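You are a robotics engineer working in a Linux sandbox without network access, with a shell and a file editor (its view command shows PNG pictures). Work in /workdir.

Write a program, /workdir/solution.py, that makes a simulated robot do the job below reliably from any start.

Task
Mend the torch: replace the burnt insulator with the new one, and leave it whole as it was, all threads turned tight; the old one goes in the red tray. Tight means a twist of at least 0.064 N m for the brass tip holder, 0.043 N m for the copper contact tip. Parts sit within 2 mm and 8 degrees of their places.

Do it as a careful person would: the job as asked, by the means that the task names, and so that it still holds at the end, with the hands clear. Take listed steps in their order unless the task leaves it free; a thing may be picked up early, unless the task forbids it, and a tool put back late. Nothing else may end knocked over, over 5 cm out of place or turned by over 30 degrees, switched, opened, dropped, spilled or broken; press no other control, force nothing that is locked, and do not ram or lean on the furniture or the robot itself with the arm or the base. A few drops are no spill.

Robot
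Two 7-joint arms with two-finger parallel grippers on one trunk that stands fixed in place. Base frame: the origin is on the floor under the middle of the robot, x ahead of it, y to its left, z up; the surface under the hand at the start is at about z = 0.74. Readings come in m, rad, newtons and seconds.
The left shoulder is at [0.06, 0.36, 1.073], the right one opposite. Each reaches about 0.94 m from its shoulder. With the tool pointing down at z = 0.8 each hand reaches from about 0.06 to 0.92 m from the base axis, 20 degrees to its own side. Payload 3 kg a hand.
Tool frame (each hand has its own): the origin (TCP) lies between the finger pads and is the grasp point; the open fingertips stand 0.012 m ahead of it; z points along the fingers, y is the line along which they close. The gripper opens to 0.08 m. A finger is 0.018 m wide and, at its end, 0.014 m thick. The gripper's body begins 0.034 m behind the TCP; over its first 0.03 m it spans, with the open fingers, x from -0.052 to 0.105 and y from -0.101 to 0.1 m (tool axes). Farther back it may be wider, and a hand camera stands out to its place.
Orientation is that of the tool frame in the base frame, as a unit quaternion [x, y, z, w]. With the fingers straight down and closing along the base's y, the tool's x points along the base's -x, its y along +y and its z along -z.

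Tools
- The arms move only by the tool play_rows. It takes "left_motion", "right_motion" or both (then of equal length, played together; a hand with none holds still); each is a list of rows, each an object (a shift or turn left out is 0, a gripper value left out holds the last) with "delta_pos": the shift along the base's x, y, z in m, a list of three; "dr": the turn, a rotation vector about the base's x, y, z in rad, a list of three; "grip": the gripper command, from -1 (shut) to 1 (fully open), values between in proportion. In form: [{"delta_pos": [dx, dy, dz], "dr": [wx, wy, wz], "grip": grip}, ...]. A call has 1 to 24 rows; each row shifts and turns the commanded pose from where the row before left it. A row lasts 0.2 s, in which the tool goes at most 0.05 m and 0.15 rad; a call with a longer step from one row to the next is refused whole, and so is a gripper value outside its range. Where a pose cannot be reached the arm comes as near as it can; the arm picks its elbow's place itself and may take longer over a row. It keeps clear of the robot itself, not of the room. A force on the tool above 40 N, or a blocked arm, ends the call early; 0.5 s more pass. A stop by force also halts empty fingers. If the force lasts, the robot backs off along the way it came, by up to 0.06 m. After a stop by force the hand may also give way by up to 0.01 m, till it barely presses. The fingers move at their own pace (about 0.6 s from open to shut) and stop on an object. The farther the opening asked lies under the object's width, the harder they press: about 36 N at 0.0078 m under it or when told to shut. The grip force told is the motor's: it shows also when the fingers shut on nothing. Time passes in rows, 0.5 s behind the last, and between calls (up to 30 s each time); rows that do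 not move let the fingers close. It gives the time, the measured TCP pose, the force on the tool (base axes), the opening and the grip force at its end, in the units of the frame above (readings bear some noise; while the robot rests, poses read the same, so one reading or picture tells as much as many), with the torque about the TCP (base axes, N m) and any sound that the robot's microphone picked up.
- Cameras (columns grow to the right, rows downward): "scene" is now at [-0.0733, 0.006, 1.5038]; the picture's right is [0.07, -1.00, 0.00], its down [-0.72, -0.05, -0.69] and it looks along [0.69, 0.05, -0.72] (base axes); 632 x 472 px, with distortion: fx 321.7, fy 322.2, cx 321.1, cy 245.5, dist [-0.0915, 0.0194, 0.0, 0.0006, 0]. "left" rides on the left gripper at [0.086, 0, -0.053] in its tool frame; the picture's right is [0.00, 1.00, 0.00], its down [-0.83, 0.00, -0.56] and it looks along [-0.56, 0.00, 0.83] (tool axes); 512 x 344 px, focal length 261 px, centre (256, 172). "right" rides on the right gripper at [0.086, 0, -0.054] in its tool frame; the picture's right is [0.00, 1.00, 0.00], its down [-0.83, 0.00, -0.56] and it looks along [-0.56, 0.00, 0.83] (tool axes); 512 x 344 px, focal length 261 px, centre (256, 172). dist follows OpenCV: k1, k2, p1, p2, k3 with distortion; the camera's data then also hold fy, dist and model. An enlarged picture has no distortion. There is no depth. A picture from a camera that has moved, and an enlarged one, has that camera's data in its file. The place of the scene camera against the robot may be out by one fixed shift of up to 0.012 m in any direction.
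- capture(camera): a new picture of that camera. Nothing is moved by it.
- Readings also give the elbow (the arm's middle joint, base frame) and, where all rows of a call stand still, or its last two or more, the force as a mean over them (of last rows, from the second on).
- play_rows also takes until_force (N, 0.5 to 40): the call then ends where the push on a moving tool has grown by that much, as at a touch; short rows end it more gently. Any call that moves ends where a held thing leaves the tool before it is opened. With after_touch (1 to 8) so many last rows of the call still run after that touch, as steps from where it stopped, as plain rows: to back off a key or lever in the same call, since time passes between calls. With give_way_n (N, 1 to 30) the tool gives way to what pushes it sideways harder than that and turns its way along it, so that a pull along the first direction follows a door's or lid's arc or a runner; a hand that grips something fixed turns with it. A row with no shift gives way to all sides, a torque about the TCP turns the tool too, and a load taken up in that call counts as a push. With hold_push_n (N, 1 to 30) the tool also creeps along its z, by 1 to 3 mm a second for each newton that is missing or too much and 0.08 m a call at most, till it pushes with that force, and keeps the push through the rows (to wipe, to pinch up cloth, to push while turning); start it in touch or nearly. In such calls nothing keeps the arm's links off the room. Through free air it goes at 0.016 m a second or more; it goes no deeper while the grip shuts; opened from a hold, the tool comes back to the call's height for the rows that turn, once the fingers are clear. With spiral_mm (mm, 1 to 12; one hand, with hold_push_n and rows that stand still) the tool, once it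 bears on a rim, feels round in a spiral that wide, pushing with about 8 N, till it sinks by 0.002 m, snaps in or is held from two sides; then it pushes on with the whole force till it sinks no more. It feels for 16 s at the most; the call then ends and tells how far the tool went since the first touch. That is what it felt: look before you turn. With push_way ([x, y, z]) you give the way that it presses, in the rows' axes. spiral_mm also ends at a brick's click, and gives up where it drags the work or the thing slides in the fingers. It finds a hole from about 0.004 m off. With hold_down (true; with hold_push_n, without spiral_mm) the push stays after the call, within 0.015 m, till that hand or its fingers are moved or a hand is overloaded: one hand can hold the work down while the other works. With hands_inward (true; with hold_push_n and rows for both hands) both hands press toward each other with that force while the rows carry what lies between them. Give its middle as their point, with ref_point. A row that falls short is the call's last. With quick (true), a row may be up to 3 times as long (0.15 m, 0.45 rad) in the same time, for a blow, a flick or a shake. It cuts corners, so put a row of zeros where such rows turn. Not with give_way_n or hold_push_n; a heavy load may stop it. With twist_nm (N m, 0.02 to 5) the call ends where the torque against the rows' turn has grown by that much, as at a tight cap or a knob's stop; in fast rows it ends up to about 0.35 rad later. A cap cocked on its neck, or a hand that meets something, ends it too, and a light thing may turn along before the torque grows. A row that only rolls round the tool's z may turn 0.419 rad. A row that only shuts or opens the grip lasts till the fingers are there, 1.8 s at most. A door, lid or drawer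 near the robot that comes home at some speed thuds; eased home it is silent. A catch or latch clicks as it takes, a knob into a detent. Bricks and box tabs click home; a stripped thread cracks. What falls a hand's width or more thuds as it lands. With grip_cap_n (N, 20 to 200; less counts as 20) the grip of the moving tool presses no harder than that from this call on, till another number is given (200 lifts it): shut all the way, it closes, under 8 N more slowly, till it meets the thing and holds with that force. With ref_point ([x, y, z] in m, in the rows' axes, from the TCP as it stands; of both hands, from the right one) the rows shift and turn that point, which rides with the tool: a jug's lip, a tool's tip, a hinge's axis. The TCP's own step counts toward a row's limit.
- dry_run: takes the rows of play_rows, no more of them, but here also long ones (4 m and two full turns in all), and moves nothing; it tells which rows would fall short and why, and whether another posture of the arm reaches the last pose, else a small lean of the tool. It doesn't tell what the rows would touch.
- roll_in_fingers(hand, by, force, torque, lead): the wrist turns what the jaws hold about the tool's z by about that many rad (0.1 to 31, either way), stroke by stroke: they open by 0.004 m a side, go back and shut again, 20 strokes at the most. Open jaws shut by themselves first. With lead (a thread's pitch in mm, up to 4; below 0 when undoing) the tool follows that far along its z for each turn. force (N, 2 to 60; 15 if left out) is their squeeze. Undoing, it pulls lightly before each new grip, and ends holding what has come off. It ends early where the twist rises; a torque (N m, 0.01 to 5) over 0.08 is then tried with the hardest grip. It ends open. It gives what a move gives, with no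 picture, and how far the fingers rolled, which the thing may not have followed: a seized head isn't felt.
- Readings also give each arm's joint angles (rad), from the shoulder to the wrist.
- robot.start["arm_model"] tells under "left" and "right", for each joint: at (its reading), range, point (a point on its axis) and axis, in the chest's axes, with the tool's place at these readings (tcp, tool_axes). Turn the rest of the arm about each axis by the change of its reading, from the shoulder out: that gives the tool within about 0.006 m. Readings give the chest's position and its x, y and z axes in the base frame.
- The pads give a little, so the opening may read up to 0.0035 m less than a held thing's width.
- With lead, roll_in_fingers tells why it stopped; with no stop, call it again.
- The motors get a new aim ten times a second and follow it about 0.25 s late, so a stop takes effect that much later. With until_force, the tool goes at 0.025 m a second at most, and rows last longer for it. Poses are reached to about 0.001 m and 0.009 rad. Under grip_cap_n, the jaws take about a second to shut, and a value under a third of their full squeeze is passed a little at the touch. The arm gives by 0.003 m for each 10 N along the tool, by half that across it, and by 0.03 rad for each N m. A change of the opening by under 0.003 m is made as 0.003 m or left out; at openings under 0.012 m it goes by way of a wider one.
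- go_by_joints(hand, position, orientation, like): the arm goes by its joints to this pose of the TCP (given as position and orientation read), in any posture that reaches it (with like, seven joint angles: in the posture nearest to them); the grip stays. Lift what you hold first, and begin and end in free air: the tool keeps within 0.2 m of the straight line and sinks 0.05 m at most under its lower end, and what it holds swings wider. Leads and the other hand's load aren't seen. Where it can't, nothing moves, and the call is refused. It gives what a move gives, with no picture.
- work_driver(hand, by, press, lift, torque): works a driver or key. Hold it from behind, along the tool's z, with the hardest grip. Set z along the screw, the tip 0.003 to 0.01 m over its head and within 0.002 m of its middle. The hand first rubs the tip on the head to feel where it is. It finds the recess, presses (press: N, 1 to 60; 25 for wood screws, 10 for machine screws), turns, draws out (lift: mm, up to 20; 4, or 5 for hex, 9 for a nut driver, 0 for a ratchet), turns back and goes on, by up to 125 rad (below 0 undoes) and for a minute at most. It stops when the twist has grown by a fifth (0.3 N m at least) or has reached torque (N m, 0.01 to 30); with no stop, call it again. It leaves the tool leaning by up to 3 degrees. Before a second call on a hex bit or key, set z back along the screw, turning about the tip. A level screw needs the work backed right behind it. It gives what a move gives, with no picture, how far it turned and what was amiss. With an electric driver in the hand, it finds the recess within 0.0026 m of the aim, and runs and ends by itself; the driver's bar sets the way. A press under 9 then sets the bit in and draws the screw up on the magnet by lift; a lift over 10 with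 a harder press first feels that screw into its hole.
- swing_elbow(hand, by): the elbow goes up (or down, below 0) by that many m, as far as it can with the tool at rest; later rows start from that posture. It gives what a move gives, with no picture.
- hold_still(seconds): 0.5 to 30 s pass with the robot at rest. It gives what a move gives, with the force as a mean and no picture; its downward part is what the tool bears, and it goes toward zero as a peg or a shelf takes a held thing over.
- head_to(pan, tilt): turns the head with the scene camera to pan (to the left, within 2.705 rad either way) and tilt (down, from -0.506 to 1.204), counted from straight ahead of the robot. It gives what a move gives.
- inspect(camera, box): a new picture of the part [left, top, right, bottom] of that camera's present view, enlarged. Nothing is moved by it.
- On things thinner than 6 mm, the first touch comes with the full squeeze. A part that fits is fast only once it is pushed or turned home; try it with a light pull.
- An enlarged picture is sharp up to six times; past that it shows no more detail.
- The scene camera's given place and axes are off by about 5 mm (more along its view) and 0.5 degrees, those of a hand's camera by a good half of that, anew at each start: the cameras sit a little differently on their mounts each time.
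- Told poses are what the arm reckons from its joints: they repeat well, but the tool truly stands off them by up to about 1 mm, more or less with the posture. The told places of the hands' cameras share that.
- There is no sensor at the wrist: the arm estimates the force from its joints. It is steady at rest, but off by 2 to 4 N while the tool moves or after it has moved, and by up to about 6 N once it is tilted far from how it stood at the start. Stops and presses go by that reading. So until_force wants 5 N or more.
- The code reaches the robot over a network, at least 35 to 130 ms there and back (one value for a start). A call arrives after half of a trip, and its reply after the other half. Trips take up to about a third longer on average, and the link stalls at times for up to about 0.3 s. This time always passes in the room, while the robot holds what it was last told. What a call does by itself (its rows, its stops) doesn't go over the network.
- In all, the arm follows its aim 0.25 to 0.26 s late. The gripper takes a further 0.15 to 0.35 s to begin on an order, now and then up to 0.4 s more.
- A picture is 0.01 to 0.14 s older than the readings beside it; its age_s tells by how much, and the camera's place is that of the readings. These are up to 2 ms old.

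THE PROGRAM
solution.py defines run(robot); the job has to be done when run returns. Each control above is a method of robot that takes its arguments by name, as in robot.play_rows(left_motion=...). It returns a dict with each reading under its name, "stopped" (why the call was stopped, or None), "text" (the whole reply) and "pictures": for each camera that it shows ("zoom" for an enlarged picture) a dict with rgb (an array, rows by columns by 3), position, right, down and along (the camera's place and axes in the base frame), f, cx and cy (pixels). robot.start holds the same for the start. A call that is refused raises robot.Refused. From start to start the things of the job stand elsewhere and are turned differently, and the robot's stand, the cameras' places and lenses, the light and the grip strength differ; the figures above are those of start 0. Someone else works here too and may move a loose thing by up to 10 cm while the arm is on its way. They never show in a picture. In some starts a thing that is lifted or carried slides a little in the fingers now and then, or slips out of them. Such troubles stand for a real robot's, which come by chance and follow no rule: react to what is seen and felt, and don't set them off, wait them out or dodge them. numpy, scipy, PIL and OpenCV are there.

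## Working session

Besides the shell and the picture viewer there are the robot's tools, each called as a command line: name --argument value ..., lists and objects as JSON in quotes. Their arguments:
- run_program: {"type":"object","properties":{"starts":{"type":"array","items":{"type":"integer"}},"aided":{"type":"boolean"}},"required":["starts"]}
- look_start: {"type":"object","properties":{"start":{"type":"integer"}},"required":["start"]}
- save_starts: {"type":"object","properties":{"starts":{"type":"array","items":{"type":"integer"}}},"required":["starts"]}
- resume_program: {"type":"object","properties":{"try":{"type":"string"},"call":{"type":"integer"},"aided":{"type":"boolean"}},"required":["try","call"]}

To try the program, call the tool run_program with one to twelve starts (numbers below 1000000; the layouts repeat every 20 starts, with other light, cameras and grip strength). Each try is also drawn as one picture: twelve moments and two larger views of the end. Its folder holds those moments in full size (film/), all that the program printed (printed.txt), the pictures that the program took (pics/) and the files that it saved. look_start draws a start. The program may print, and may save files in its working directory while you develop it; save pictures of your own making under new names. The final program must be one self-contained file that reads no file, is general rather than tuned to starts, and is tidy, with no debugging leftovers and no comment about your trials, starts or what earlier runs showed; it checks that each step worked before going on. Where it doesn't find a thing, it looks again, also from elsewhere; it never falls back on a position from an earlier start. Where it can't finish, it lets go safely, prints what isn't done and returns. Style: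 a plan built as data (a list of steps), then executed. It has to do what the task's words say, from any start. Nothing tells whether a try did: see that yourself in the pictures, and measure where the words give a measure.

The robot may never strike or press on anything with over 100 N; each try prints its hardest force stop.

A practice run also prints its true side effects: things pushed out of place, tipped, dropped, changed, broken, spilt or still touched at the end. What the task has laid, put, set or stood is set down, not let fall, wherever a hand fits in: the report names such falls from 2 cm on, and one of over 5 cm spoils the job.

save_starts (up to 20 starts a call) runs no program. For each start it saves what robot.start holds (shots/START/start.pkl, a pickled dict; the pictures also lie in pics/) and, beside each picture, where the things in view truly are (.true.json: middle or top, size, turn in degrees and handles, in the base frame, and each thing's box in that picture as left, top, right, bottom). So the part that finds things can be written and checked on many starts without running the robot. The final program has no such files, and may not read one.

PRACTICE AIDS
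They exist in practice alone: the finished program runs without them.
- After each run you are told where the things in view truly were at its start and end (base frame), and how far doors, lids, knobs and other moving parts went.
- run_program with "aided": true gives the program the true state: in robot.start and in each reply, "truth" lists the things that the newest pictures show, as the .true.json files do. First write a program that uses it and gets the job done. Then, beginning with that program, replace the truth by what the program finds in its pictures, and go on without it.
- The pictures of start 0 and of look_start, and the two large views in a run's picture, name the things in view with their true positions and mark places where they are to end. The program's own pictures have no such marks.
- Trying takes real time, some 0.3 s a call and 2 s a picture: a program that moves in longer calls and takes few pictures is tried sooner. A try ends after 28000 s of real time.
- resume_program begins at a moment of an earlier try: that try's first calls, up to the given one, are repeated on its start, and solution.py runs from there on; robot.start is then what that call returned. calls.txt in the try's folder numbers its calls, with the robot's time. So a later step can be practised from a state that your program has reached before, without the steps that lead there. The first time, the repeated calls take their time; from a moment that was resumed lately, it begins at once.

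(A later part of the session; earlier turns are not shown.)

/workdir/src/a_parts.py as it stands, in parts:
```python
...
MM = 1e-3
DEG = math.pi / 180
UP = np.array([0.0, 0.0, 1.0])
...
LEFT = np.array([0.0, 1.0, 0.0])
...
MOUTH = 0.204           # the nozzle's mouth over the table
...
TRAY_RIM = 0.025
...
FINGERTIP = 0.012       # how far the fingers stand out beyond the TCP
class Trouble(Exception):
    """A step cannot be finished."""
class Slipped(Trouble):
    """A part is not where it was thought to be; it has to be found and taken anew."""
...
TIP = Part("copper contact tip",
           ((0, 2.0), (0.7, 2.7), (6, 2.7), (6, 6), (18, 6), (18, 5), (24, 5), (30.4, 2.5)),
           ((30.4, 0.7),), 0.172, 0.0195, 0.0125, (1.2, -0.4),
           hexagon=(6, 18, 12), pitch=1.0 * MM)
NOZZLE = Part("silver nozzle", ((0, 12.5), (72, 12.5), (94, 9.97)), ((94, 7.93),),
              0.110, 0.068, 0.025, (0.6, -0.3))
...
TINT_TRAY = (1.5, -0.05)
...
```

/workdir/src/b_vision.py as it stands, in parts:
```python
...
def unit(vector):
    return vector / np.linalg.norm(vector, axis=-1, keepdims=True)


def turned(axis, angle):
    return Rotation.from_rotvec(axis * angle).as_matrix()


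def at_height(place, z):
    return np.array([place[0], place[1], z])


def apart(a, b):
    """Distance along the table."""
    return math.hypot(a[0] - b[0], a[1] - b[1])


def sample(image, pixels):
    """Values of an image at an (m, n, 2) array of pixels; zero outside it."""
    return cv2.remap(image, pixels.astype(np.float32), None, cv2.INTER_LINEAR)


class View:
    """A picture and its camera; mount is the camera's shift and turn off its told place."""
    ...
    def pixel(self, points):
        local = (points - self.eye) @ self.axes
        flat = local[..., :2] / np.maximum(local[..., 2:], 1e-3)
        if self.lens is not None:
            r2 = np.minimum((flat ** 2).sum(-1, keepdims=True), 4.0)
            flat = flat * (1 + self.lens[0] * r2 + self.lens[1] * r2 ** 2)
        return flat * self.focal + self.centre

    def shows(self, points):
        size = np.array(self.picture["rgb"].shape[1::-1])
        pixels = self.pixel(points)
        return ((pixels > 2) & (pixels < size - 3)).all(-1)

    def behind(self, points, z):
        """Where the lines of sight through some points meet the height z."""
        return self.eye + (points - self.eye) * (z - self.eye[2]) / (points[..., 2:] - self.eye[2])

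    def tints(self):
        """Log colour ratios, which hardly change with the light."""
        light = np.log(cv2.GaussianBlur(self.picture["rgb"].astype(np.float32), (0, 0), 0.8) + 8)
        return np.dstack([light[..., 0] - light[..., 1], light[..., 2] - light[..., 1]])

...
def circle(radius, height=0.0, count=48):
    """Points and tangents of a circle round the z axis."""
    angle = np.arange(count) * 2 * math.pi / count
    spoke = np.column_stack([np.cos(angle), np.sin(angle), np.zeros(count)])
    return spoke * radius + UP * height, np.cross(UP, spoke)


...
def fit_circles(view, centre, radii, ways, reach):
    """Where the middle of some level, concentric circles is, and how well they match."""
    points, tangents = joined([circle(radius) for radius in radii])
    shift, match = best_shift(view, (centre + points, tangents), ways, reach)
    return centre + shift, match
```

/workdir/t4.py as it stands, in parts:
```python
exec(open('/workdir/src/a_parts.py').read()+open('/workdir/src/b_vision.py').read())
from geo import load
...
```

View /workdir/pics/m.png

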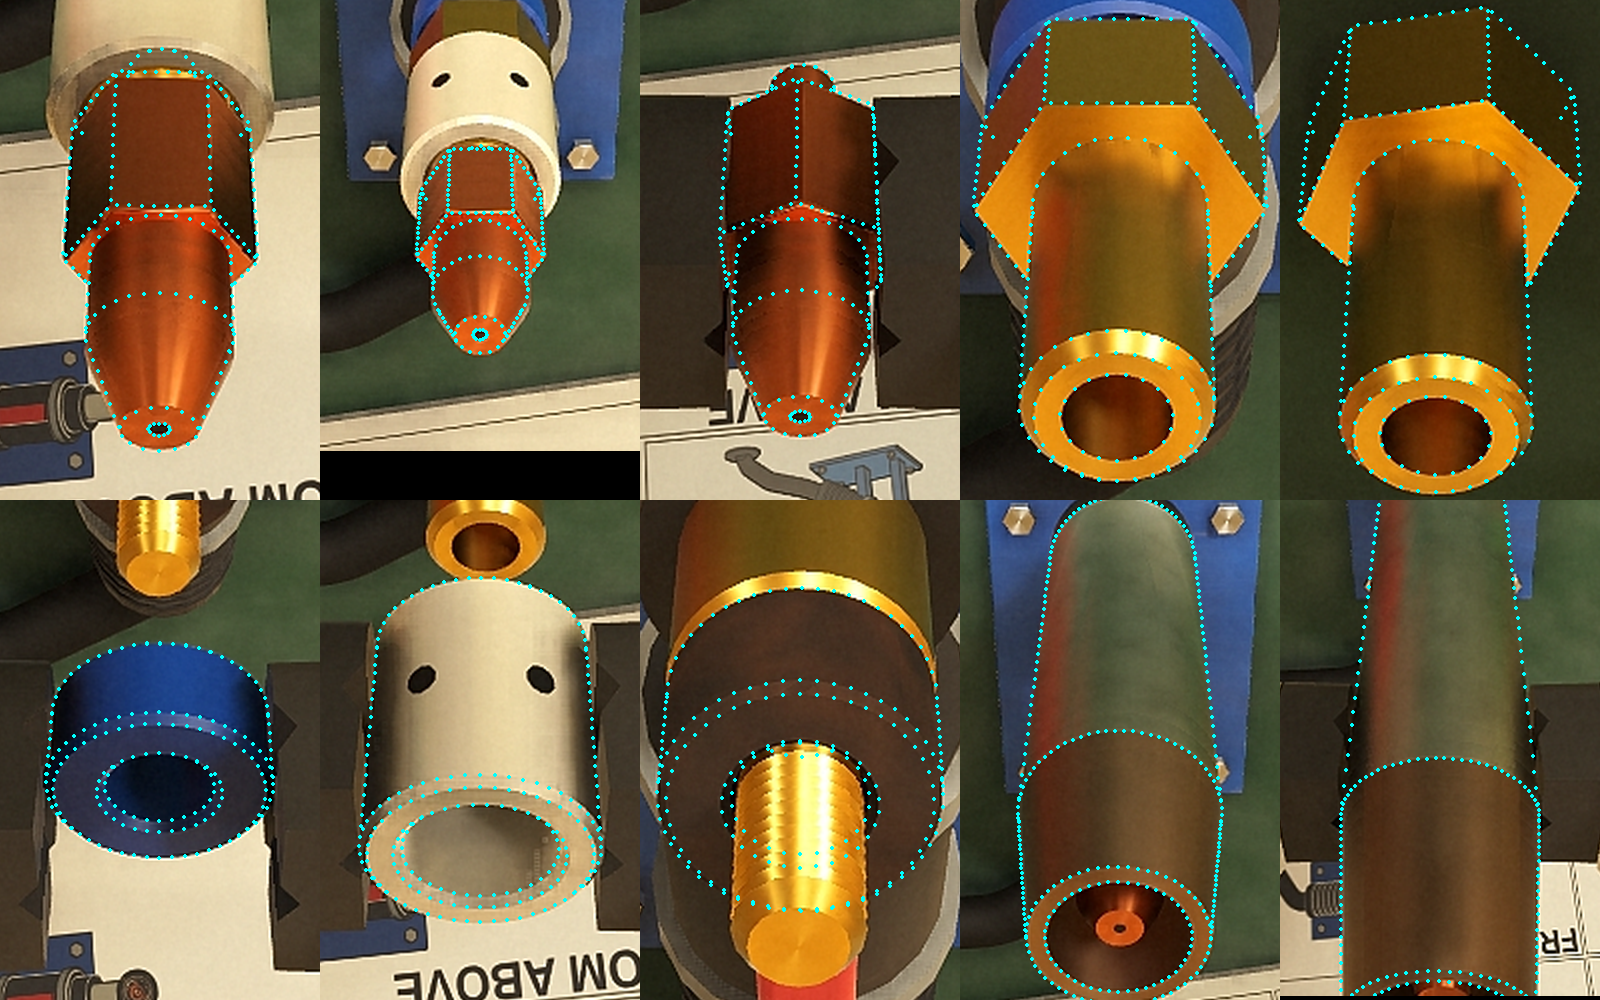

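```bash
cd /workdir/src && python3 - <<'EOF'
s=open('a_parts.py').read()
s=s.replace("""((0, 2.0), (0.7, 2.7), (6, 2.7), (6, 6), (18, 6), (18, 5), (24, 5), (30.4, 2.5)),
           ((30.4, 0.7),), 0.172,""","""((0, 2.0), (0.7, 2.7), (6, 2.7), (6, 6), (18, 6), (18, 5.2), (24, 5.2), (30, 2.5)),
           ((30, 0.7),), 0.1724,""")
open('a_parts.py','w').write(s)
EOF
cat > c_arm.py <<'EOF'


# ---------------------------------------------------------------- the arms

FINGERS_DOWN = np.diag([-1.0, 1.0, -1.0])
LENS_PLACE = np.array([0.086, 0.0, -0.0535])
LENS_AXES = np.array([[0.0, -0.8264, -0.563], [1.0, 0.0, 0.0], [0.0, -0.563, 0.8264]])
STILL = {"delta_pos": [0.0, 0.0, 0.0]}


def attitude_of(yaw, tilt=0.0):
    """The tool's axes. At yaw 0 its camera looks ahead; a tilt above 0 raises the camera."""
    return turned(UP, yaw) @ FINGERS_DOWN @ turned(LEFT, tilt)


def zoom_box(view, point, half_width):
    """The part of a camera's picture that shows half_width on each side of a point."""
    size = np.array(view.picture["size"], float)
    half = view.focal[0] * half_width / ((point - view.eye) @ view.axes[:, 2])
    half = np.clip(half, size[0] / 12, size[0] / 2) * size / size[0]
    middle = np.clip(view.pixel(point), half, size - half)
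    return [int(round(value)) for value in (*(middle - half), *(middle + half))]


class Arm:
    """One arm with its hand camera. It keeps account of the pose that it was told to take."""

    def __init__(self, robot, side, readings):
        self.robot, self.side, self.readings = robot, side, readings
        self.sign = 1 if side == "left" else -1
        self.shoulder = np.array([0.06, 0.36 * self.sign, 1.073])
        self.home = np.array([0.33, 0.48 * self.sign, 1.13])
        self.aim, self.aim_axes = self.position, self.attitude
        self.yaw = math.atan2(-self.aim_axes[0, 1], self.aim_axes[1, 1])
        self.tilt = 0.0
        self.lens = robot.start["pictures"][side]
        self.tint = None                # the table's colour in this camera
        self.mount = np.zeros(6)
        self.lens_place, self.lens_axes = LENS_PLACE, LENS_AXES
        self.axis = None                # where the torch's axis meets the table
        self.held = None

    @property
    def position(self):
        return np.array(self.readings[self.side + "_position"])

    @property
    def attitude(self):
        return Rotation.from_quat(self.readings[self.side + "_orientation"]).as_matrix()

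    @property
    def force(self):
        return np.array(self.readings[self.side + "_contact_force"])

    @property
    def opening(self):
        return self.readings[self.side + "_opening"]

    def reaches(self, place):
        return 0.25 < apart(place, self.shoulder) < 0.77

    def yaw_range(self, place):
        """The yaws that the last joint allows over a place."""
        bearing = math.atan2(place[1] - self.shoulder[1], place[0] - self.shoulder[0])
        return sorted(self.sign * limit + 0.5 * bearing for limit in (-200 * DEG, 65 * DEG))

    def play(self, rows, **options):
        """Plays rows; returns why they were cut short, or None."""
        stopped = None
        for first in range(0, len(rows), 24):
            reply = self.robot.play_rows(**{self.side + "_motion": rows[first:first + 24]}, **options)
            self.readings.update(reply)
            stopped = reply["stopped"]
            if stopped:
                break
        return stopped

    def check_hold(self, stopped=None):
        """Raises Slipped if the held part has left the jaws."""
        if self.held and stopped:
            self.play([STILL] * 2)
        if self.held and abs(self.opening - self.held.width) > 0.004:
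            part, self.held = self.held, None
            self.aim, self.aim_axes = self.position, self.attitude
            raise Slipped(f"the {part.name} has left the {self.side} hand")

    def move(self, place, yaw=None, tilt=None, step=0.04, rest=0, **options):
        """Commands a straight move; returns why it was cut short, or None."""
        yaw, tilt = self.yaw if yaw is None else yaw, self.tilt if tilt is None else tilt
        start, shift = self.aim, place - self.aim
        swing = abs(yaw - self.yaw) + abs(tilt - self.tilt)
        count = max(1, math.ceil(np.linalg.norm(shift) / step - 0.01), math.ceil(swing / 0.13))
        rows, axes = [], self.aim_axes
        for share in np.arange(1, count + 1) / count:
            goal = attitude_of(self.yaw + share * (yaw - self.yaw), self.tilt + share * (tilt - self.tilt))
            turn = Rotation.from_matrix(goal @ axes.T).as_rotvec()
            turn *= min(1.0, 0.148 / max(np.linalg.norm(turn), 1e-9))
            rows.append({"delta_pos": (shift / count).tolist(), "dr": turn.tolist()})
            axes = Rotation.from_rotvec(turn).as_matrix() @ axes
        stopped = self.play(rows + [STILL] * rest, **options)
        self.aim, self.aim_axes = np.array(place), axes
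        if stopped and swing:
            self.take_stock(yaw)
        elif stopped:
            way = unit(shift + 1e-12)
            self.aim = start + way * ((self.position - start) @ way)
        else:
            self.yaw, self.tilt = yaw, tilt
        self.check_hold(stopped)
        return stopped

    def take_stock(self, yaw):
        """Takes the measured pose for the commanded one, on the way to a yaw."""
        self.aim, self.aim_axes = self.position, self.attitude
        middle = (self.yaw + yaw) / 2
        off = math.atan2(-self.aim_axes[0, 1], self.aim_axes[1, 1]) - middle
        self.yaw = middle + (off + math.pi) % (2 * math.pi) - math.pi
        self.tilt = math.atan2(self.aim_axes[2, 0], -self.aim_axes[2, 2])

    def go(self, place, yaw=None, tilt=None, step=0.04, within=0.0012):
        """Moves through free air and makes sure of having arrived."""
        for attempt in range(5):
            stopped = self.move(place, yaw, tilt, step, rest=1)
            if stopped:
                raise Trouble(f"the {self.side} arm was stopped: {stopped}")
            off = self.position - self.aim
            skew = Rotation.from_matrix(self.attitude @ self.aim_axes.T).as_rotvec()
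            far = np.linalg.norm(off) > 0.0012 or np.linalg.norm(skew) > 0.012
            # Small errors are mostly the joints' friction, so only a share of them is believed.
            share = 1.0 if far else 0.35
            self.aim = self.aim + share * off
            self.aim_axes = Rotation.from_rotvec(share * skew).as_matrix() @ self.aim_axes
            if not far and (np.linalg.norm(off) < within or attempt > 1):
                return
        raise Trouble(f"the {self.side} arm cannot reach {np.round(place, 3)}")

    def rise(self, z):
        if self.aim[2] < z - 0.002:
            self.go(at_height(self.aim, z), step=0.03)

    def feel_down(self, place, force=5.0, step=0.0015):
        """Lowers the tool toward a place until something bears it; tells whether it got there."""
        reached = self.position[2] + 0.002
        while self.move(place, step=step, until_force=force):
            # A stop may be mere noise in the force, so it counts only once it comes twice.
            if self.position[2] > reached - 0.0007:
                return False
            reached = self.position[2]
        return True

    def roll(self, angle, climb=0.0):
        """Turns about the upright tool's axis, anticlockwise from above."""
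        count = math.ceil(abs(angle) / 0.35)
        stopped = self.play([{"delta_pos": [0, 0, climb / count], "dr": [0, 0, angle / count]}] * count)
        self.check_hold(stopped)
        if stopped:
            self.take_stock(self.yaw + angle)
            raise Trouble(f"the {self.side} wrist was stopped: {stopped}")
        self.aim, self.aim_axes = self.aim + UP * climb, turned(UP, angle) @ self.aim_axes
        self.yaw += angle

    def open(self, width):
        self.held = None
        for _ in range(3):
            self.play([{"grip": min(1.0, width / 0.04 - 1)}])
            if abs(self.opening - width) < 0.0035:
                return
        raise Trouble(f"the {self.side} hand does not open")

    def shut_on(self, part):
        self.play([{"grip": -1.0}])
        self.play([STILL])
        self.held = part
        self.check_hold()

    def look(self, point=None, half_width=0.03):
        """A picture from the hand, enlarged round a point if one is given."""
        if point is None:
            return View(self.robot.capture(camera=self.side)["pictures"][self.side], self.mount)
        axes = self.attitude @ self.lens_axes
        camera = dict(self.lens, position=self.position + self.attitude @ self.lens_place,
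                      right=axes[:, 0], down=axes[:, 1], along=axes[:, 2], size=self.lens["rgb"].shape[1::-1])
        box = zoom_box(View(camera, self.mount), point, half_width)
        return View(self.robot.inspect(camera=self.side, box=box)["pictures"]["zoom"], self.mount)

    def pose_in(self, view):
        """The tool's place and axes when a picture was taken."""
        told = View(view.picture)
        axes = told.axes @ self.lens_axes.T
        return told.eye - axes @ self.lens_place, axes

    def calibrate(self, mouth):
        """Finds how the camera sits on the hand by viewing the nozzle's mouth from all round."""
        sightings, lenses = [], []
        guess = np.r_[np.zeros(6), mouth]

        def misfit(x):
            errors = [x[:3] / 0.003, x[3:6] / 0.005, (x[6:] - mouth) / 0.02]
            for picture, seen in sightings:
                view = View(picture, x[:6])
                errors.append(((x[6:] - view.eye) @ view.axes - seen) @ sight_weights(seen))
            return np.concatenate(errors)

        for back, yaw, tilt in CALIBRATION_POSES:
            yaw, tilt = -self.sign * yaw * DEG, tilt * DEG
            self.go(guess[6:] - attitude_of(yaw, tilt)[:, 2] * back, yaw, tilt)
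            view = self.look(guess[6:], 0.03)
            ways = (view.axes[:, 0], view.axes[:, 1], 8 * unit(guess[6:] - view.eye))
            reach = 0.008 if len(sightings) < 3 else 0.005
            found, match = fit_circles(view, guess[6:], MOUTH_RADII, ways, (reach, reach, 0.0012))
            if match < 0.35:
                continue
            told = View(view.picture)
            sightings.append((view.picture, (found - view.eye) @ view.axes))
            lenses.append(self.attitude.T @ np.column_stack([told.eye - self.position, told.axes]))
            guess = least_squares(misfit, guess, x_scale=MM, loss="soft_l1", f_scale=2.0).x
            self.mount = guess[:6]
        if len(sightings) < len(CALIBRATION_POSES) - 2 or np.median(abs(misfit(guess)[9:])) > 2.5:
            raise Trouble(f"the {self.side} camera does not get a steady view of the nozzle")
        lens = np.median(lenses, axis=0)
        self.lens_place, self.lens_axes = lens[:, 0], Rotation.from_matrix(lens[:, 1:]).as_matrix()
        self.axis = guess[6:] - UP * MOUTH
        self.go(guess[6:] + UP * 0.08, 0.0, 0.0)


def sight_weights(seen):
    """Weights for an error in a sighting, which is much surer across the line of sight than along it."""
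    along = np.outer(unit(seen), unit(seen))
    return along / (0.8 * MM) + (np.eye(3) - along) / (0.12 * MM)


MOUTH_RADII = (NOZZLE.outside[-1][1] * MM, NOZZLE.bore[0][1] * MM)
CALIBRATION_POSES = (       # the TCP's distance from the mouth; yaw and tilt in degrees
    (0.13, 0, 0), (0.05, 0, 0), (0.04, 90, 0), (0.08, 180, 0), (0.025, 180, 0), (0.0, 180, 0),
    (0.0, 90, 0), (0.0, 0, 0), (0.03, 0, -20), (0.03, 0, 25), (0.03, -45, 0))
EOF
cat > d_bench.py <<'EOF'


# ---------------------------------------------------------------- the bench

CELL = 0.002
CORNER = np.array([0.15, -0.6])
GRID = np.stack(np.meshgrid(*(CORNER[k] + CELL * np.arange(n) for k, n in enumerate((425, 700))),
                            indexing="ij"), -1)

# The torch's body as a chain of balls: along its heading, to the left, top, radius.
TORCH_BODY = ((0.0, 0.0, 0.112, 0.013), (0.025, 0.0, 0.092, 0.016), (0.06, 0.0, 0.087, 0.020),
              (0.125, 0.0, 0.040, 0.020), (0.16, -0.015, 0.025, 0.012), (0.175, -0.115, 0.025, 0.012))

# The hand as boxes in the tool frame: x from, x to, half width in y, z from, z to.
HAND_BOXES = ((-0.024, 0.024, 0.102, -0.11, -0.034), (-0.054, -0.024, 0.05, -0.085, -0.036),
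              (0.024, 0.11, 0.03, -0.10, -0.042), (-0.046, 0.046, 0.046, -0.2, -0.10))


def cell_of(places):
    index = np.round((np.asarray(places)[..., :2] - CORNER) / CELL).astype(int)
    index = np.clip(index, 0, np.array(GRID.shape[:2]) - 1)
    return index[..., 0], index[..., 1]


def disc(place, radius):
    return np.linalg.norm(GRID - place[:2], axis=-1) < radius


def round_kernel(radius):
    size = 2 * round(radius / CELL) + 1
    return cv2.getStructuringElement(cv2.MORPH_ELLIPSE, (size, size))


def opened(mask, radius):
    return cv2.morphologyEx(mask.astype(np.uint8), cv2.MORPH_OPEN, round_kernel(radius)) > 0


def grown(mask, radius):
    return cv2.dilate(mask.astype(np.uint8), round_kernel(radius)) > 0


def depth_in(mask):
    """For each cell, how far it lies inside a mask."""
    return cv2.distanceTransform(mask.astype(np.uint8), cv2.DIST_L2, 5) * CELL


def blobs(mask):
    """The patches of a mask as (area, middle, own mask), the largest first."""
    count, labels, stats, middles = cv2.connectedComponentsWithStats(mask.astype(np.uint8))
    order = sorted(range(1, count), key=lambda k: -stats[k, cv2.CC_STAT_AREA])[:40]
    return [(stats[k, cv2.CC_STAT_AREA] * CELL ** 2, CORNER + middles[k][::-1] * CELL, labels == k) for k in order]


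def box_points(x0, x1, y0, y1, z0, z1, spacing=0.006):
    ticks = [np.linspace(a, b, math.ceil((b - a) / spacing) + 1) for a, b in ((x0, x1), (y0, y1), (z0, z1))]
    points = np.stack(np.meshgrid(*ticks), -1).reshape(-1, 3)
    return points[(np.isin(points[:, 0], (x0, x1)) | np.isin(points[:, 1], (y0, y1)) | (points[:, 2] == z1))]


HAND_POINTS = np.vstack([box_points(x0, x1, -y, y, z0, z1, 0.009) for x0, x1, y, z0, z1 in HAND_BOXES])


def finger_points(opening):
    finger = np.vstack([box_points(-0.009, 0.009, opening / 2, opening / 2 + 0.014, -0.01, FINGERTIP, 0.004),
                        box_points(-0.014, 0.014, opening / 2, opening / 2 + 0.03, -0.034, -0.012)])
    return np.vstack([finger, finger * [1, -1, 1]])


class TopView:
    """A picture laid flat on the plane at height z, in colours counted from the table's."""

    def __init__(self, view, z, table_tint, hand=None):
        self.view, self.z = view, z
        points = np.dstack([GRID, np.full(GRID.shape[:2], z)])
        pixels = view.pixel(points)
        self.tints = sample(view.tints() - table_tint, pixels)
        self.shown = view.shows(points)
        if hand is not None:
            self.shown &= sample(hand, pixels) == 0

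    def tinted(self, tint, within):
        return self.shown & (np.linalg.norm(self.tints - tint, axis=-1) < within)

    def clutter(self):
        return self.shown & ~self.tinted((0, 0), 0.16)

    def cover(self, points):
        """The cells that a convex thing with these points hides."""
        mask = np.zeros(GRID.shape[:2], np.uint8)
        cells = np.column_stack(cell_of(self.view.behind(points, self.z))[::-1])
        return cv2.fillConvexPoly(mask, cv2.convexHull(cells.astype(np.int32)), 1) > 0


def body_points(part, foot, attitude=np.eye(3)):
    return foot + np.vstack([circle(r * MM, h * MM, 16)[0] for h, r in part.outside]) @ attitude.T


def finger_mask(arm, view):
    """The pixels that the hand's own fingers, and what they hold, may hide."""
    mask = np.zeros(view.picture["rgb"].shape[:2], np.uint8)
    place, axes = arm.pose_in(view)
    inner = 0.0 if arm.held else arm.opening / 2
    for side in (1, -1):
        corners = [(x, side * y, z) for x in (-0.016, 0.016)
                   for y, z in ((inner, 0.017), (arm.opening / 2 + 0.018, 0.017), (inner, -0.04), (0.09, -0.04))]
        pixels = view.pixel(place + np.array(corners) @ axes.T)
        cv2.fillConvexPoly(mask, cv2.convexHull(pixels.astype(np.int32)), 255)
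    return mask


class Bench:
    """What stands on the table and how high, for choosing where the hands and parts may go."""

    def __init__(self, axis, heading):
        self.axis, self.heading = axis, heading
        self.level = axis[2]
        self.torch_top = MOUTH
        self.standing = {}          # part: its foot, for the parts that stand on the table
        self.clutter = np.ones(GRID.shape[:2], bool)
        self.tray = np.zeros(GRID.shape[:2], bool)
        self.walls = np.zeros(GRID.shape[:2], bool)

    def update(self, top):
        """Takes in a top view; what a part that stands there hides counts as bare table."""
        clutter = top.clutter()
        for part, foot in self.standing.items():
            if part is not TIP:
                clutter &= ~grown(top.cover(body_points(part, foot)), 0.004)
        self.clutter[top.shown] = opened(clutter, CELL)[top.shown]
        self.tray[top.shown] = opened(top.tinted(TINT_TRAY, 0.6), 0.008)[top.shown]
        beyond = GRID[..., 0] > self.axis[0] + 0.1
        self.walls = opened(self.clutter & ~grown(self.tray, 0.01), 0.04) & beyond

    def heights(self, without=None):
        """The height of everything over the table, but for one part."""
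        heights = np.where(self.clutter, TRAY_RIM + 0.002, 0.0).astype(np.float32)
        heights[depth_in(self.tray) > 0.014] = 0.0
        heights += np.minimum(depth_in(self.walls) * 3, 0.3)
        for a, b in zip(TORCH_BODY, TORCH_BODY[1:]):
            for along, left, top, radius in np.linspace(a, b, 10):
                place = self.axis + turned(UP, self.heading) @ [along, left, 0]
                self.stamp(heights, place, radius, top)
        self.stamp(heights, self.axis, NOZZLE.radius, self.torch_top)
        for part, foot in self.standing.items():
            if part is not without:
                self.stamp(heights, foot, part.radius, foot[2] - self.level + part.height)
        return heights

    @staticmethod
    def stamp(heights, place, radius, top):
        mask = np.zeros(heights.shape, np.uint8)
        cv2.circle(mask, tuple(int(k) for k in cell_of(place)[::-1]), math.ceil(radius / CELL), 1, -1)
        np.maximum(heights, mask * np.float32(top), out=heights)

    def clearances(self, poses, opening, without=None):
        """For each (arm, place, yaw, tilt), the room round a hand that comes down to it; below 0 for none."""
        heights = self.heights(without)
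        margins = (0.0, 0.002, 0.004, 0.008, 0.014, 0.022)
        maps = [cv2.dilate(heights, round_kernel(margin)) for margin in margins]
        tool = np.vstack([HAND_POINTS, finger_points(opening)])
        forearm = box_points(0, 0.15, -0.08, 0.08, 0.145, 0.145, 0.01)
        result = []
        for arm, place, yaw, tilt in poses:
            axes = attitude_of(yaw, tilt)
            bearing = math.atan2(*(arm.shoulder - place)[1::-1])
            wrist = forearm @ turned(UP, bearing).T - 0.145 * (UP + axes[:, 2])
            points = place + np.vstack([tool @ axes.T, wrist])
            over, cells = points[:, 2] - self.level, cell_of(points)
            free = [margin for margin, tops in zip(margins, maps) if (over > tops[cells]).all()]
            result.append(max(free, default=-1.0))
        return np.array(result)

    def free_spot(self, part, arm, wanted, keep_clear=()):
        """The place nearest to wanted where a part can be set down and taken again."""
        heights = self.heights(part)
        room, from_tall = depth_in((heights == 0) & ~self.tray), depth_in(heights < 0.045)
        good = (room > 0.045) & (from_tall > 0.13)
        if part is NOZZLE:
            for place in (*keep_clear, *self.standing.values()):
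                good &= ~disc(place, 0.15)
        good &= disc(arm.shoulder, 0.74) & ~disc(arm.shoulder, 0.3)
        if not good.any():
            raise Trouble(f"there is no room to set the {part.name} down")
        places = GRID[good]
        return at_height(places[np.linalg.norm(places - wanted[:2], axis=1).argmin()], self.level)
EOF
```

```text
(no output)
```

```bash
cd /workdir && ls && ls src && cat src/a_parts.py && cat src/b_vision.py
```

```text
devlib.py
geo.py
last.sh
mk.sh
montage.py
mounts.pkl
pics
runs
shots
solution.py
src
start0
t1.py
t2.py
t3.py
t4.py
vis0.py
a_parts.py
b_vision.py
c_arm.py
d_bench.py
"""Mend a MIG torch: strip its head, swap the burnt insulator, build it up again.

The torch stands upright in a stand. Each hand first calibrates its camera on the
nozzle's mouth, which also gives the torch's axis as that arm reckons it. Parts are
then located by fitting the edges of their known shapes to enlarged pictures.
The job itself is the list PLAN at the end of the file. Units: m, rad, N.
"""

import math
from dataclasses import dataclass

import cv2
import numpy as np
from scipy.optimize import least_squares, minimize
from scipy.spatial.transform import Rotation

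MM = 1e-3
DEG = math.pi / 180
UP = np.array([0.0, 0.0, 1.0])
AHEAD = np.array([1.0, 0.0, 0.0])
LEFT = np.array([0.0, 1.0, 0.0])

ROUGH_TABLE = 0.74      # height of the table top, until it has been measured
MOUTH = 0.204           # the nozzle's mouth over the table
STUD_TOP = 0.154        # the end of the threaded stud over the table
BLOCK_TOP = 0.012       # the wooden block that takes the contact tip
TRAY_FLOOR = 0.004
TRAY_RIM = 0.025
THREAD_TURNS = 4.0      # both threads, from the first bite to the seat
FINGERTIP = 0.012       # how far the fingers stand out beyond the TCP


class Trouble(Exception):
    """A step cannot be finished."""


class Slipped(Trouble):
    """A part is not where it was thought to be; it has to be found and taken anew."""


# ---------------------------------------------------------------- the parts

@dataclass(frozen=True)
class Part:
    """A turned part. Shapes are lists of (height over the foot, radius) in mm."""
    name: str
    outside: tuple
    bore: tuple             # edges of the hole, as seen from the top
    seat: float             # its foot over the table when it sits on the torch
    grip: float             # the TCP over its foot when it is held
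    width: float            # between the jaws
    tint: tuple             # log(red/green), log(blue/green), less those of the table
    hexagon: tuple = ()     # from, to, across flats
    pitch: float = 0.0
    either_way_up: bool = False

    @property
    def height(self):
        return self.outside[-1][0] * MM

    @property
    def radius(self):
        return max(r for _, r in self.outside) * MM


def sleeve(name, height, bore, seat, grip, tint):
    """One of the chamfered rings that slide onto the torch."""
    outside = ((0, 8.4), (0.6, 9), (height - 0.6, 9), (height, 8.4))
    hole = ((0.6, bore), (height - 0.6, bore), (height, bore + 0.6))
    return Part(name, outside, hole, seat, grip, 0.018, tint, either_way_up=True)


BURNT = sleeve("burnt insulator", 12, 4.35, 0.128, 0.014, (0.5, 0.1))
NEW = sleeve("new insulator", 12, 4.35, 0.128, 0.014, (-0.8, -0.4))
SPACER = sleeve("blue spacer ring", 8, 4.35, 0.140, 0.0135, (-0.4, 0.9))
DIFFUSER = sleeve("white gas diffuser", 20, 5.85, 0.158, 0.016, (0.27, 0.1))
HOLDER = Part("brass tip holder", ((0, 8), (10, 8), (10, 5.5), (29.1, 5.5), (30, 4.65)),
              ((30, 3.15),), 0.148, 0.0135, 0.0175, (0.6, -0.9),
              hexagon=(0, 10, 16), pitch=1.25 * MM)
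TIP = Part("copper contact tip",
           ((0, 2.0), (0.7, 2.7), (6, 2.7), (6, 6), (18, 6), (18, 5.2), (24, 5.2), (30, 2.5)),
           ((30, 0.7),), 0.1724, 0.0195, 0.0125, (1.2, -0.4),
           hexagon=(6, 18, 12), pitch=1.0 * MM)
NOZZLE = Part("silver nozzle", ((0, 12.5), (72, 12.5), (94, 9.97)), ((94, 7.93),),
              0.110, 0.068, 0.025, (0.6, -0.3))

TINT_STAND = (-0.25, 0.85)
TINT_TRAY = (1.5, -0.05)
TINT_BLOCK = (0.6, -0.52)


# ---------------------------------------------------------------- pictures

def unit(vector):
    return vector / np.linalg.norm(vector, axis=-1, keepdims=True)


def turned(axis, angle):
    return Rotation.from_rotvec(axis * angle).as_matrix()


def at_height(place, z):
    return np.array([place[0], place[1], z])


def apart(a, b):
    """Distance along the table."""
    return math.hypot(a[0] - b[0], a[1] - b[1])


def sample(image, pixels):
    """Values of an image at an (m, n, 2) array of pixels; zero outside it."""
    return cv2.remap(image, pixels.astype(np.float32), None, cv2.INTER_LINEAR)


class View:
    """A picture and its camera; mount is the camera's shift and turn off its told place."""

    def __init__(self, picture, mount=np.zeros(6)):
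        self.picture = picture
        told = np.column_stack([picture["right"], picture["down"], picture["along"]])
        self.eye = np.asarray(picture["position"]) + told @ mount[:3]
        self.axes = told @ Rotation.from_rotvec(mount[3:]).as_matrix()
        self.focal = np.array([picture["f"], picture.get("fy", picture["f"])])
        self.centre = np.array([picture["cx"], picture["cy"]]) - 0.5
        self.lens = picture.get("dist")
        self.gradients = {}

    def pixel(self, points):
        local = (points - self.eye) @ self.axes
        flat = local[..., :2] / np.maximum(local[..., 2:], 1e-3)
        if self.lens is not None:
            r2 = np.minimum((flat ** 2).sum(-1, keepdims=True), 4.0)
            flat = flat * (1 + self.lens[0] * r2 + self.lens[1] * r2 ** 2)
        return flat * self.focal + self.centre

    def shows(self, points):
        size = np.array(self.picture["rgb"].shape[1::-1])
        pixels = self.pixel(points)
        return ((pixels > 2) & (pixels < size - 3)).all(-1)

    def behind(self, points, z):
        """Where the lines of sight through some points meet the height z."""
        return self.eye + (points - self.eye) * (z - self.eye[2]) / (points[..., 2:] - self.eye[2])

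    def tints(self):
        """Log colour ratios, which hardly change with the light."""
        light = np.log(cv2.GaussianBlur(self.picture["rgb"].astype(np.float32), (0, 0), 0.8) + 8)
        return np.dstack([light[..., 0] - light[..., 1], light[..., 2] - light[..., 1]])

    def table_tint(self):
        tints = self.tints()
        green = (tints < -0.06).all(-1)
        if green.sum() < 500:
            raise Trouble("the table is not in view")
        return np.median(tints[green], axis=0)

    def gradient(self, blur):
        if blur not in self.gradients:
            light = cv2.GaussianBlur(np.log(self.picture["rgb"].astype(np.float32) + 20), (0, 0), blur)
            dx, dy = (cv2.Sobel(light, -1, *way) * (0.31 * blur) for way in ((1, 0), (0, 1)))
            self.gradients[blur] = np.dstack([(dx * dx).mean(2), (dx * dy).mean(2), (dy * dy).mean(2)])
        return self.gradients[blur]

    def edge_match(self, edges, shifts, blur):
        """For each shift, how well the picture's edges run along the given ones (up to 1)."""
        points, tangents = edges
        middle = points + shifts.mean(0)
        tx, ty = unit(self.pixel(middle + tangents * 1e-4) - self.pixel(middle) + 1e-9).T
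        scores = []
        for first in range(0, len(shifts), 2000):
            pixels = self.pixel(points + shifts[first:first + 2000, None])
            xx, xy, yy = np.moveaxis(sample(self.gradient(blur), pixels), -1, 0)
            across = np.maximum(xx * ty * ty - 2 * xy * tx * ty + yy * tx * tx, 0)
            along = np.sqrt(np.maximum(xx + yy - across, 0))
            across = np.sqrt(across)
            scores.append(((across - along) / (across + 0.15)).mean(1))
        return np.concatenate(scores)


def circle(radius, height=0.0, count=48):
    """Points and tangents of a circle round the z axis."""
    angle = np.arange(count) * 2 * math.pi / count
    spoke = np.column_stack([np.cos(angle), np.sin(angle), np.zeros(count)])
    return spoke * radius + UP * height, np.cross(UP, spoke)


def segment(start, end, spacing=0.9):
    count = max(1, round(np.linalg.norm(end - start) / spacing))
    share = (np.arange(count)[:, None] + 0.5) / count
    return start + share * (end - start), np.tile(unit(end - start), (count, 1))


def joined(edges):
    return tuple(np.vstack(column) for column in zip(*edges))


def round_edges(part, eye):
    """Rims and outlines of a part's round faces, in mm in its own frame."""
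    flats = part.hexagon[2] / 2 if part.hexagon else None
    edges = [circle(r, h, max(12, round(r * 6))) for h, r in part.outside + part.bore if r != flats]
    for (h0, r0), (h1, r1) in zip(part.outside, part.outside[1:]):
        if h1 - h0 < 2 or r0 == flats:
            continue
        cosine = (r0 + (r1 - r0) / (h1 - h0) * (eye[2] - h0)) / max(math.hypot(*eye[:2]), 1e-6)
        for side in (-1, 1) if abs(cosine) < 1 else ():
            angle = math.atan2(eye[1], eye[0]) + side * math.acos(cosine)
            spoke = np.array([math.cos(angle), math.sin(angle), 0])
            edges.append(segment(spoke * r0 + UP * h0, spoke * r1 + UP * h1, max(0.9, (h1 - h0) / 30)))
    return edges


def hexagon_edges(part, spin):
    """Edges of a part's hexagon with a corner at the angle spin, in mm in its own frame."""
    low, high, flats = part.hexagon
    corners = [turned(UP, spin + k * 60 * DEG) @ AHEAD * flats / math.sqrt(3) for k in range(7)]
    edges = []
    for a, b in zip(corners, corners[1:]):
        edges += [segment(a + UP * h, b + UP * h) for h in (low, high)]
        edges.append(segment(a + UP * low, a + UP * high))
    return edges


def outline(part, foot, attitude, eye, spin=None):
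    """The edges of a part that can be seen from eye; its hexagon too, if spin is given."""
    eye = attitude.T @ (eye - foot) / MM
    edges = round_edges(part, eye) + ([] if spin is None else hexagon_edges(part, spin))
    points, tangents = joined(edges)
    steps = np.geomspace(0.3, 100, 50)[:, None]
    ray = points[:, None] + unit(eye - points)[:, None] * steps
    radius, height = np.hypot(ray[..., 0], ray[..., 1]), ray[..., 2]
    heights, radii = zip(*part.outside)
    solid = radius < np.interp(height, heights, radii, left=0, right=0) - 0.05
    solid &= radius > np.interp(height, *zip(*part.bore)) + 0.05
    seen = ~solid.any(1)
    return foot + points[seen] @ attitude.T * MM, tangents[seen] @ attitude.T


def best_shift(view, edges, ways, reach):
    """The shift, up to reach along each of ways, that lays edges best on the picture.

    Returns the shift and the match. A way along the line of sight may be longer than a unit.
    """
    ways = np.array(ways)
    pixel = np.linalg.norm(edges[0].mean(0) - view.eye) / view.focal[0]
    ticks = [np.linspace(-r, r, 2 * math.ceil(r / (2.5 * pixel)) + 1) for r in np.broadcast_to(reach, len(ways))]
    grid = np.stack(np.meshgrid(*ticks), -1).reshape(-1, len(ways))
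    scores = view.edge_match(edges, grid @ ways, 2.5)
    results = []
    for _ in range(3):
        seed = grid[scores.argmax()]
        scores[np.linalg.norm(grid - seed, axis=1) < 4 * pixel] = -1
        simplex = np.vstack([np.zeros(len(ways)), 1.5 * np.eye(len(ways))])
        best = minimize(lambda x: -view.edge_match(edges, (seed + x * pixel)[None] @ ways, 1.5)[0], simplex[0],
                        method="Nelder-Mead", options={"initial_simplex": simplex, "xatol": 0.05})
        results.append((-best.fun, (seed + best.x * pixel) @ ways))
    match, shift = max(results, key=lambda result: result[0])
    return shift, match


def fit_part(view, part, foot, ways, reach, attitude=np.eye(3)):
    """Where a part's foot is, within reach of a guess, and how well its edges match there."""
    match = 0.0
    for near in (reach, np.minimum(reach, 0.3 * MM)):
        points, tangents = outline(part, foot, attitude, view.eye)
        shown = view.shows(points)
        if shown.sum() < 20:
            return foot, 0.0
        shift, match = best_shift(view, (points[shown], tangents[shown]), ways, near)
        foot = foot + shift
    return foot, match


def fit_spin(view, part, foot, attitude=np.eye(3)):
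    """The angle (0 to 60 degrees) at which a part's hexagon has a corner."""
    spins = np.arange(60) * DEG
    matches = [view.edge_match(outline(part, foot, attitude, view.eye, spin), np.zeros((1, 3)), 2.5)[0]
               for spin in spins]
    return spins[np.argmax(matches)]


def fit_circles(view, centre, radii, ways, reach):
    """Where the middle of some level, concentric circles is, and how well they match."""
    points, tangents = joined([circle(radius) for radius in radii])
    shift, match = best_shift(view, (centre + points, tangents), ways, reach)
    return centre + shift, match
```

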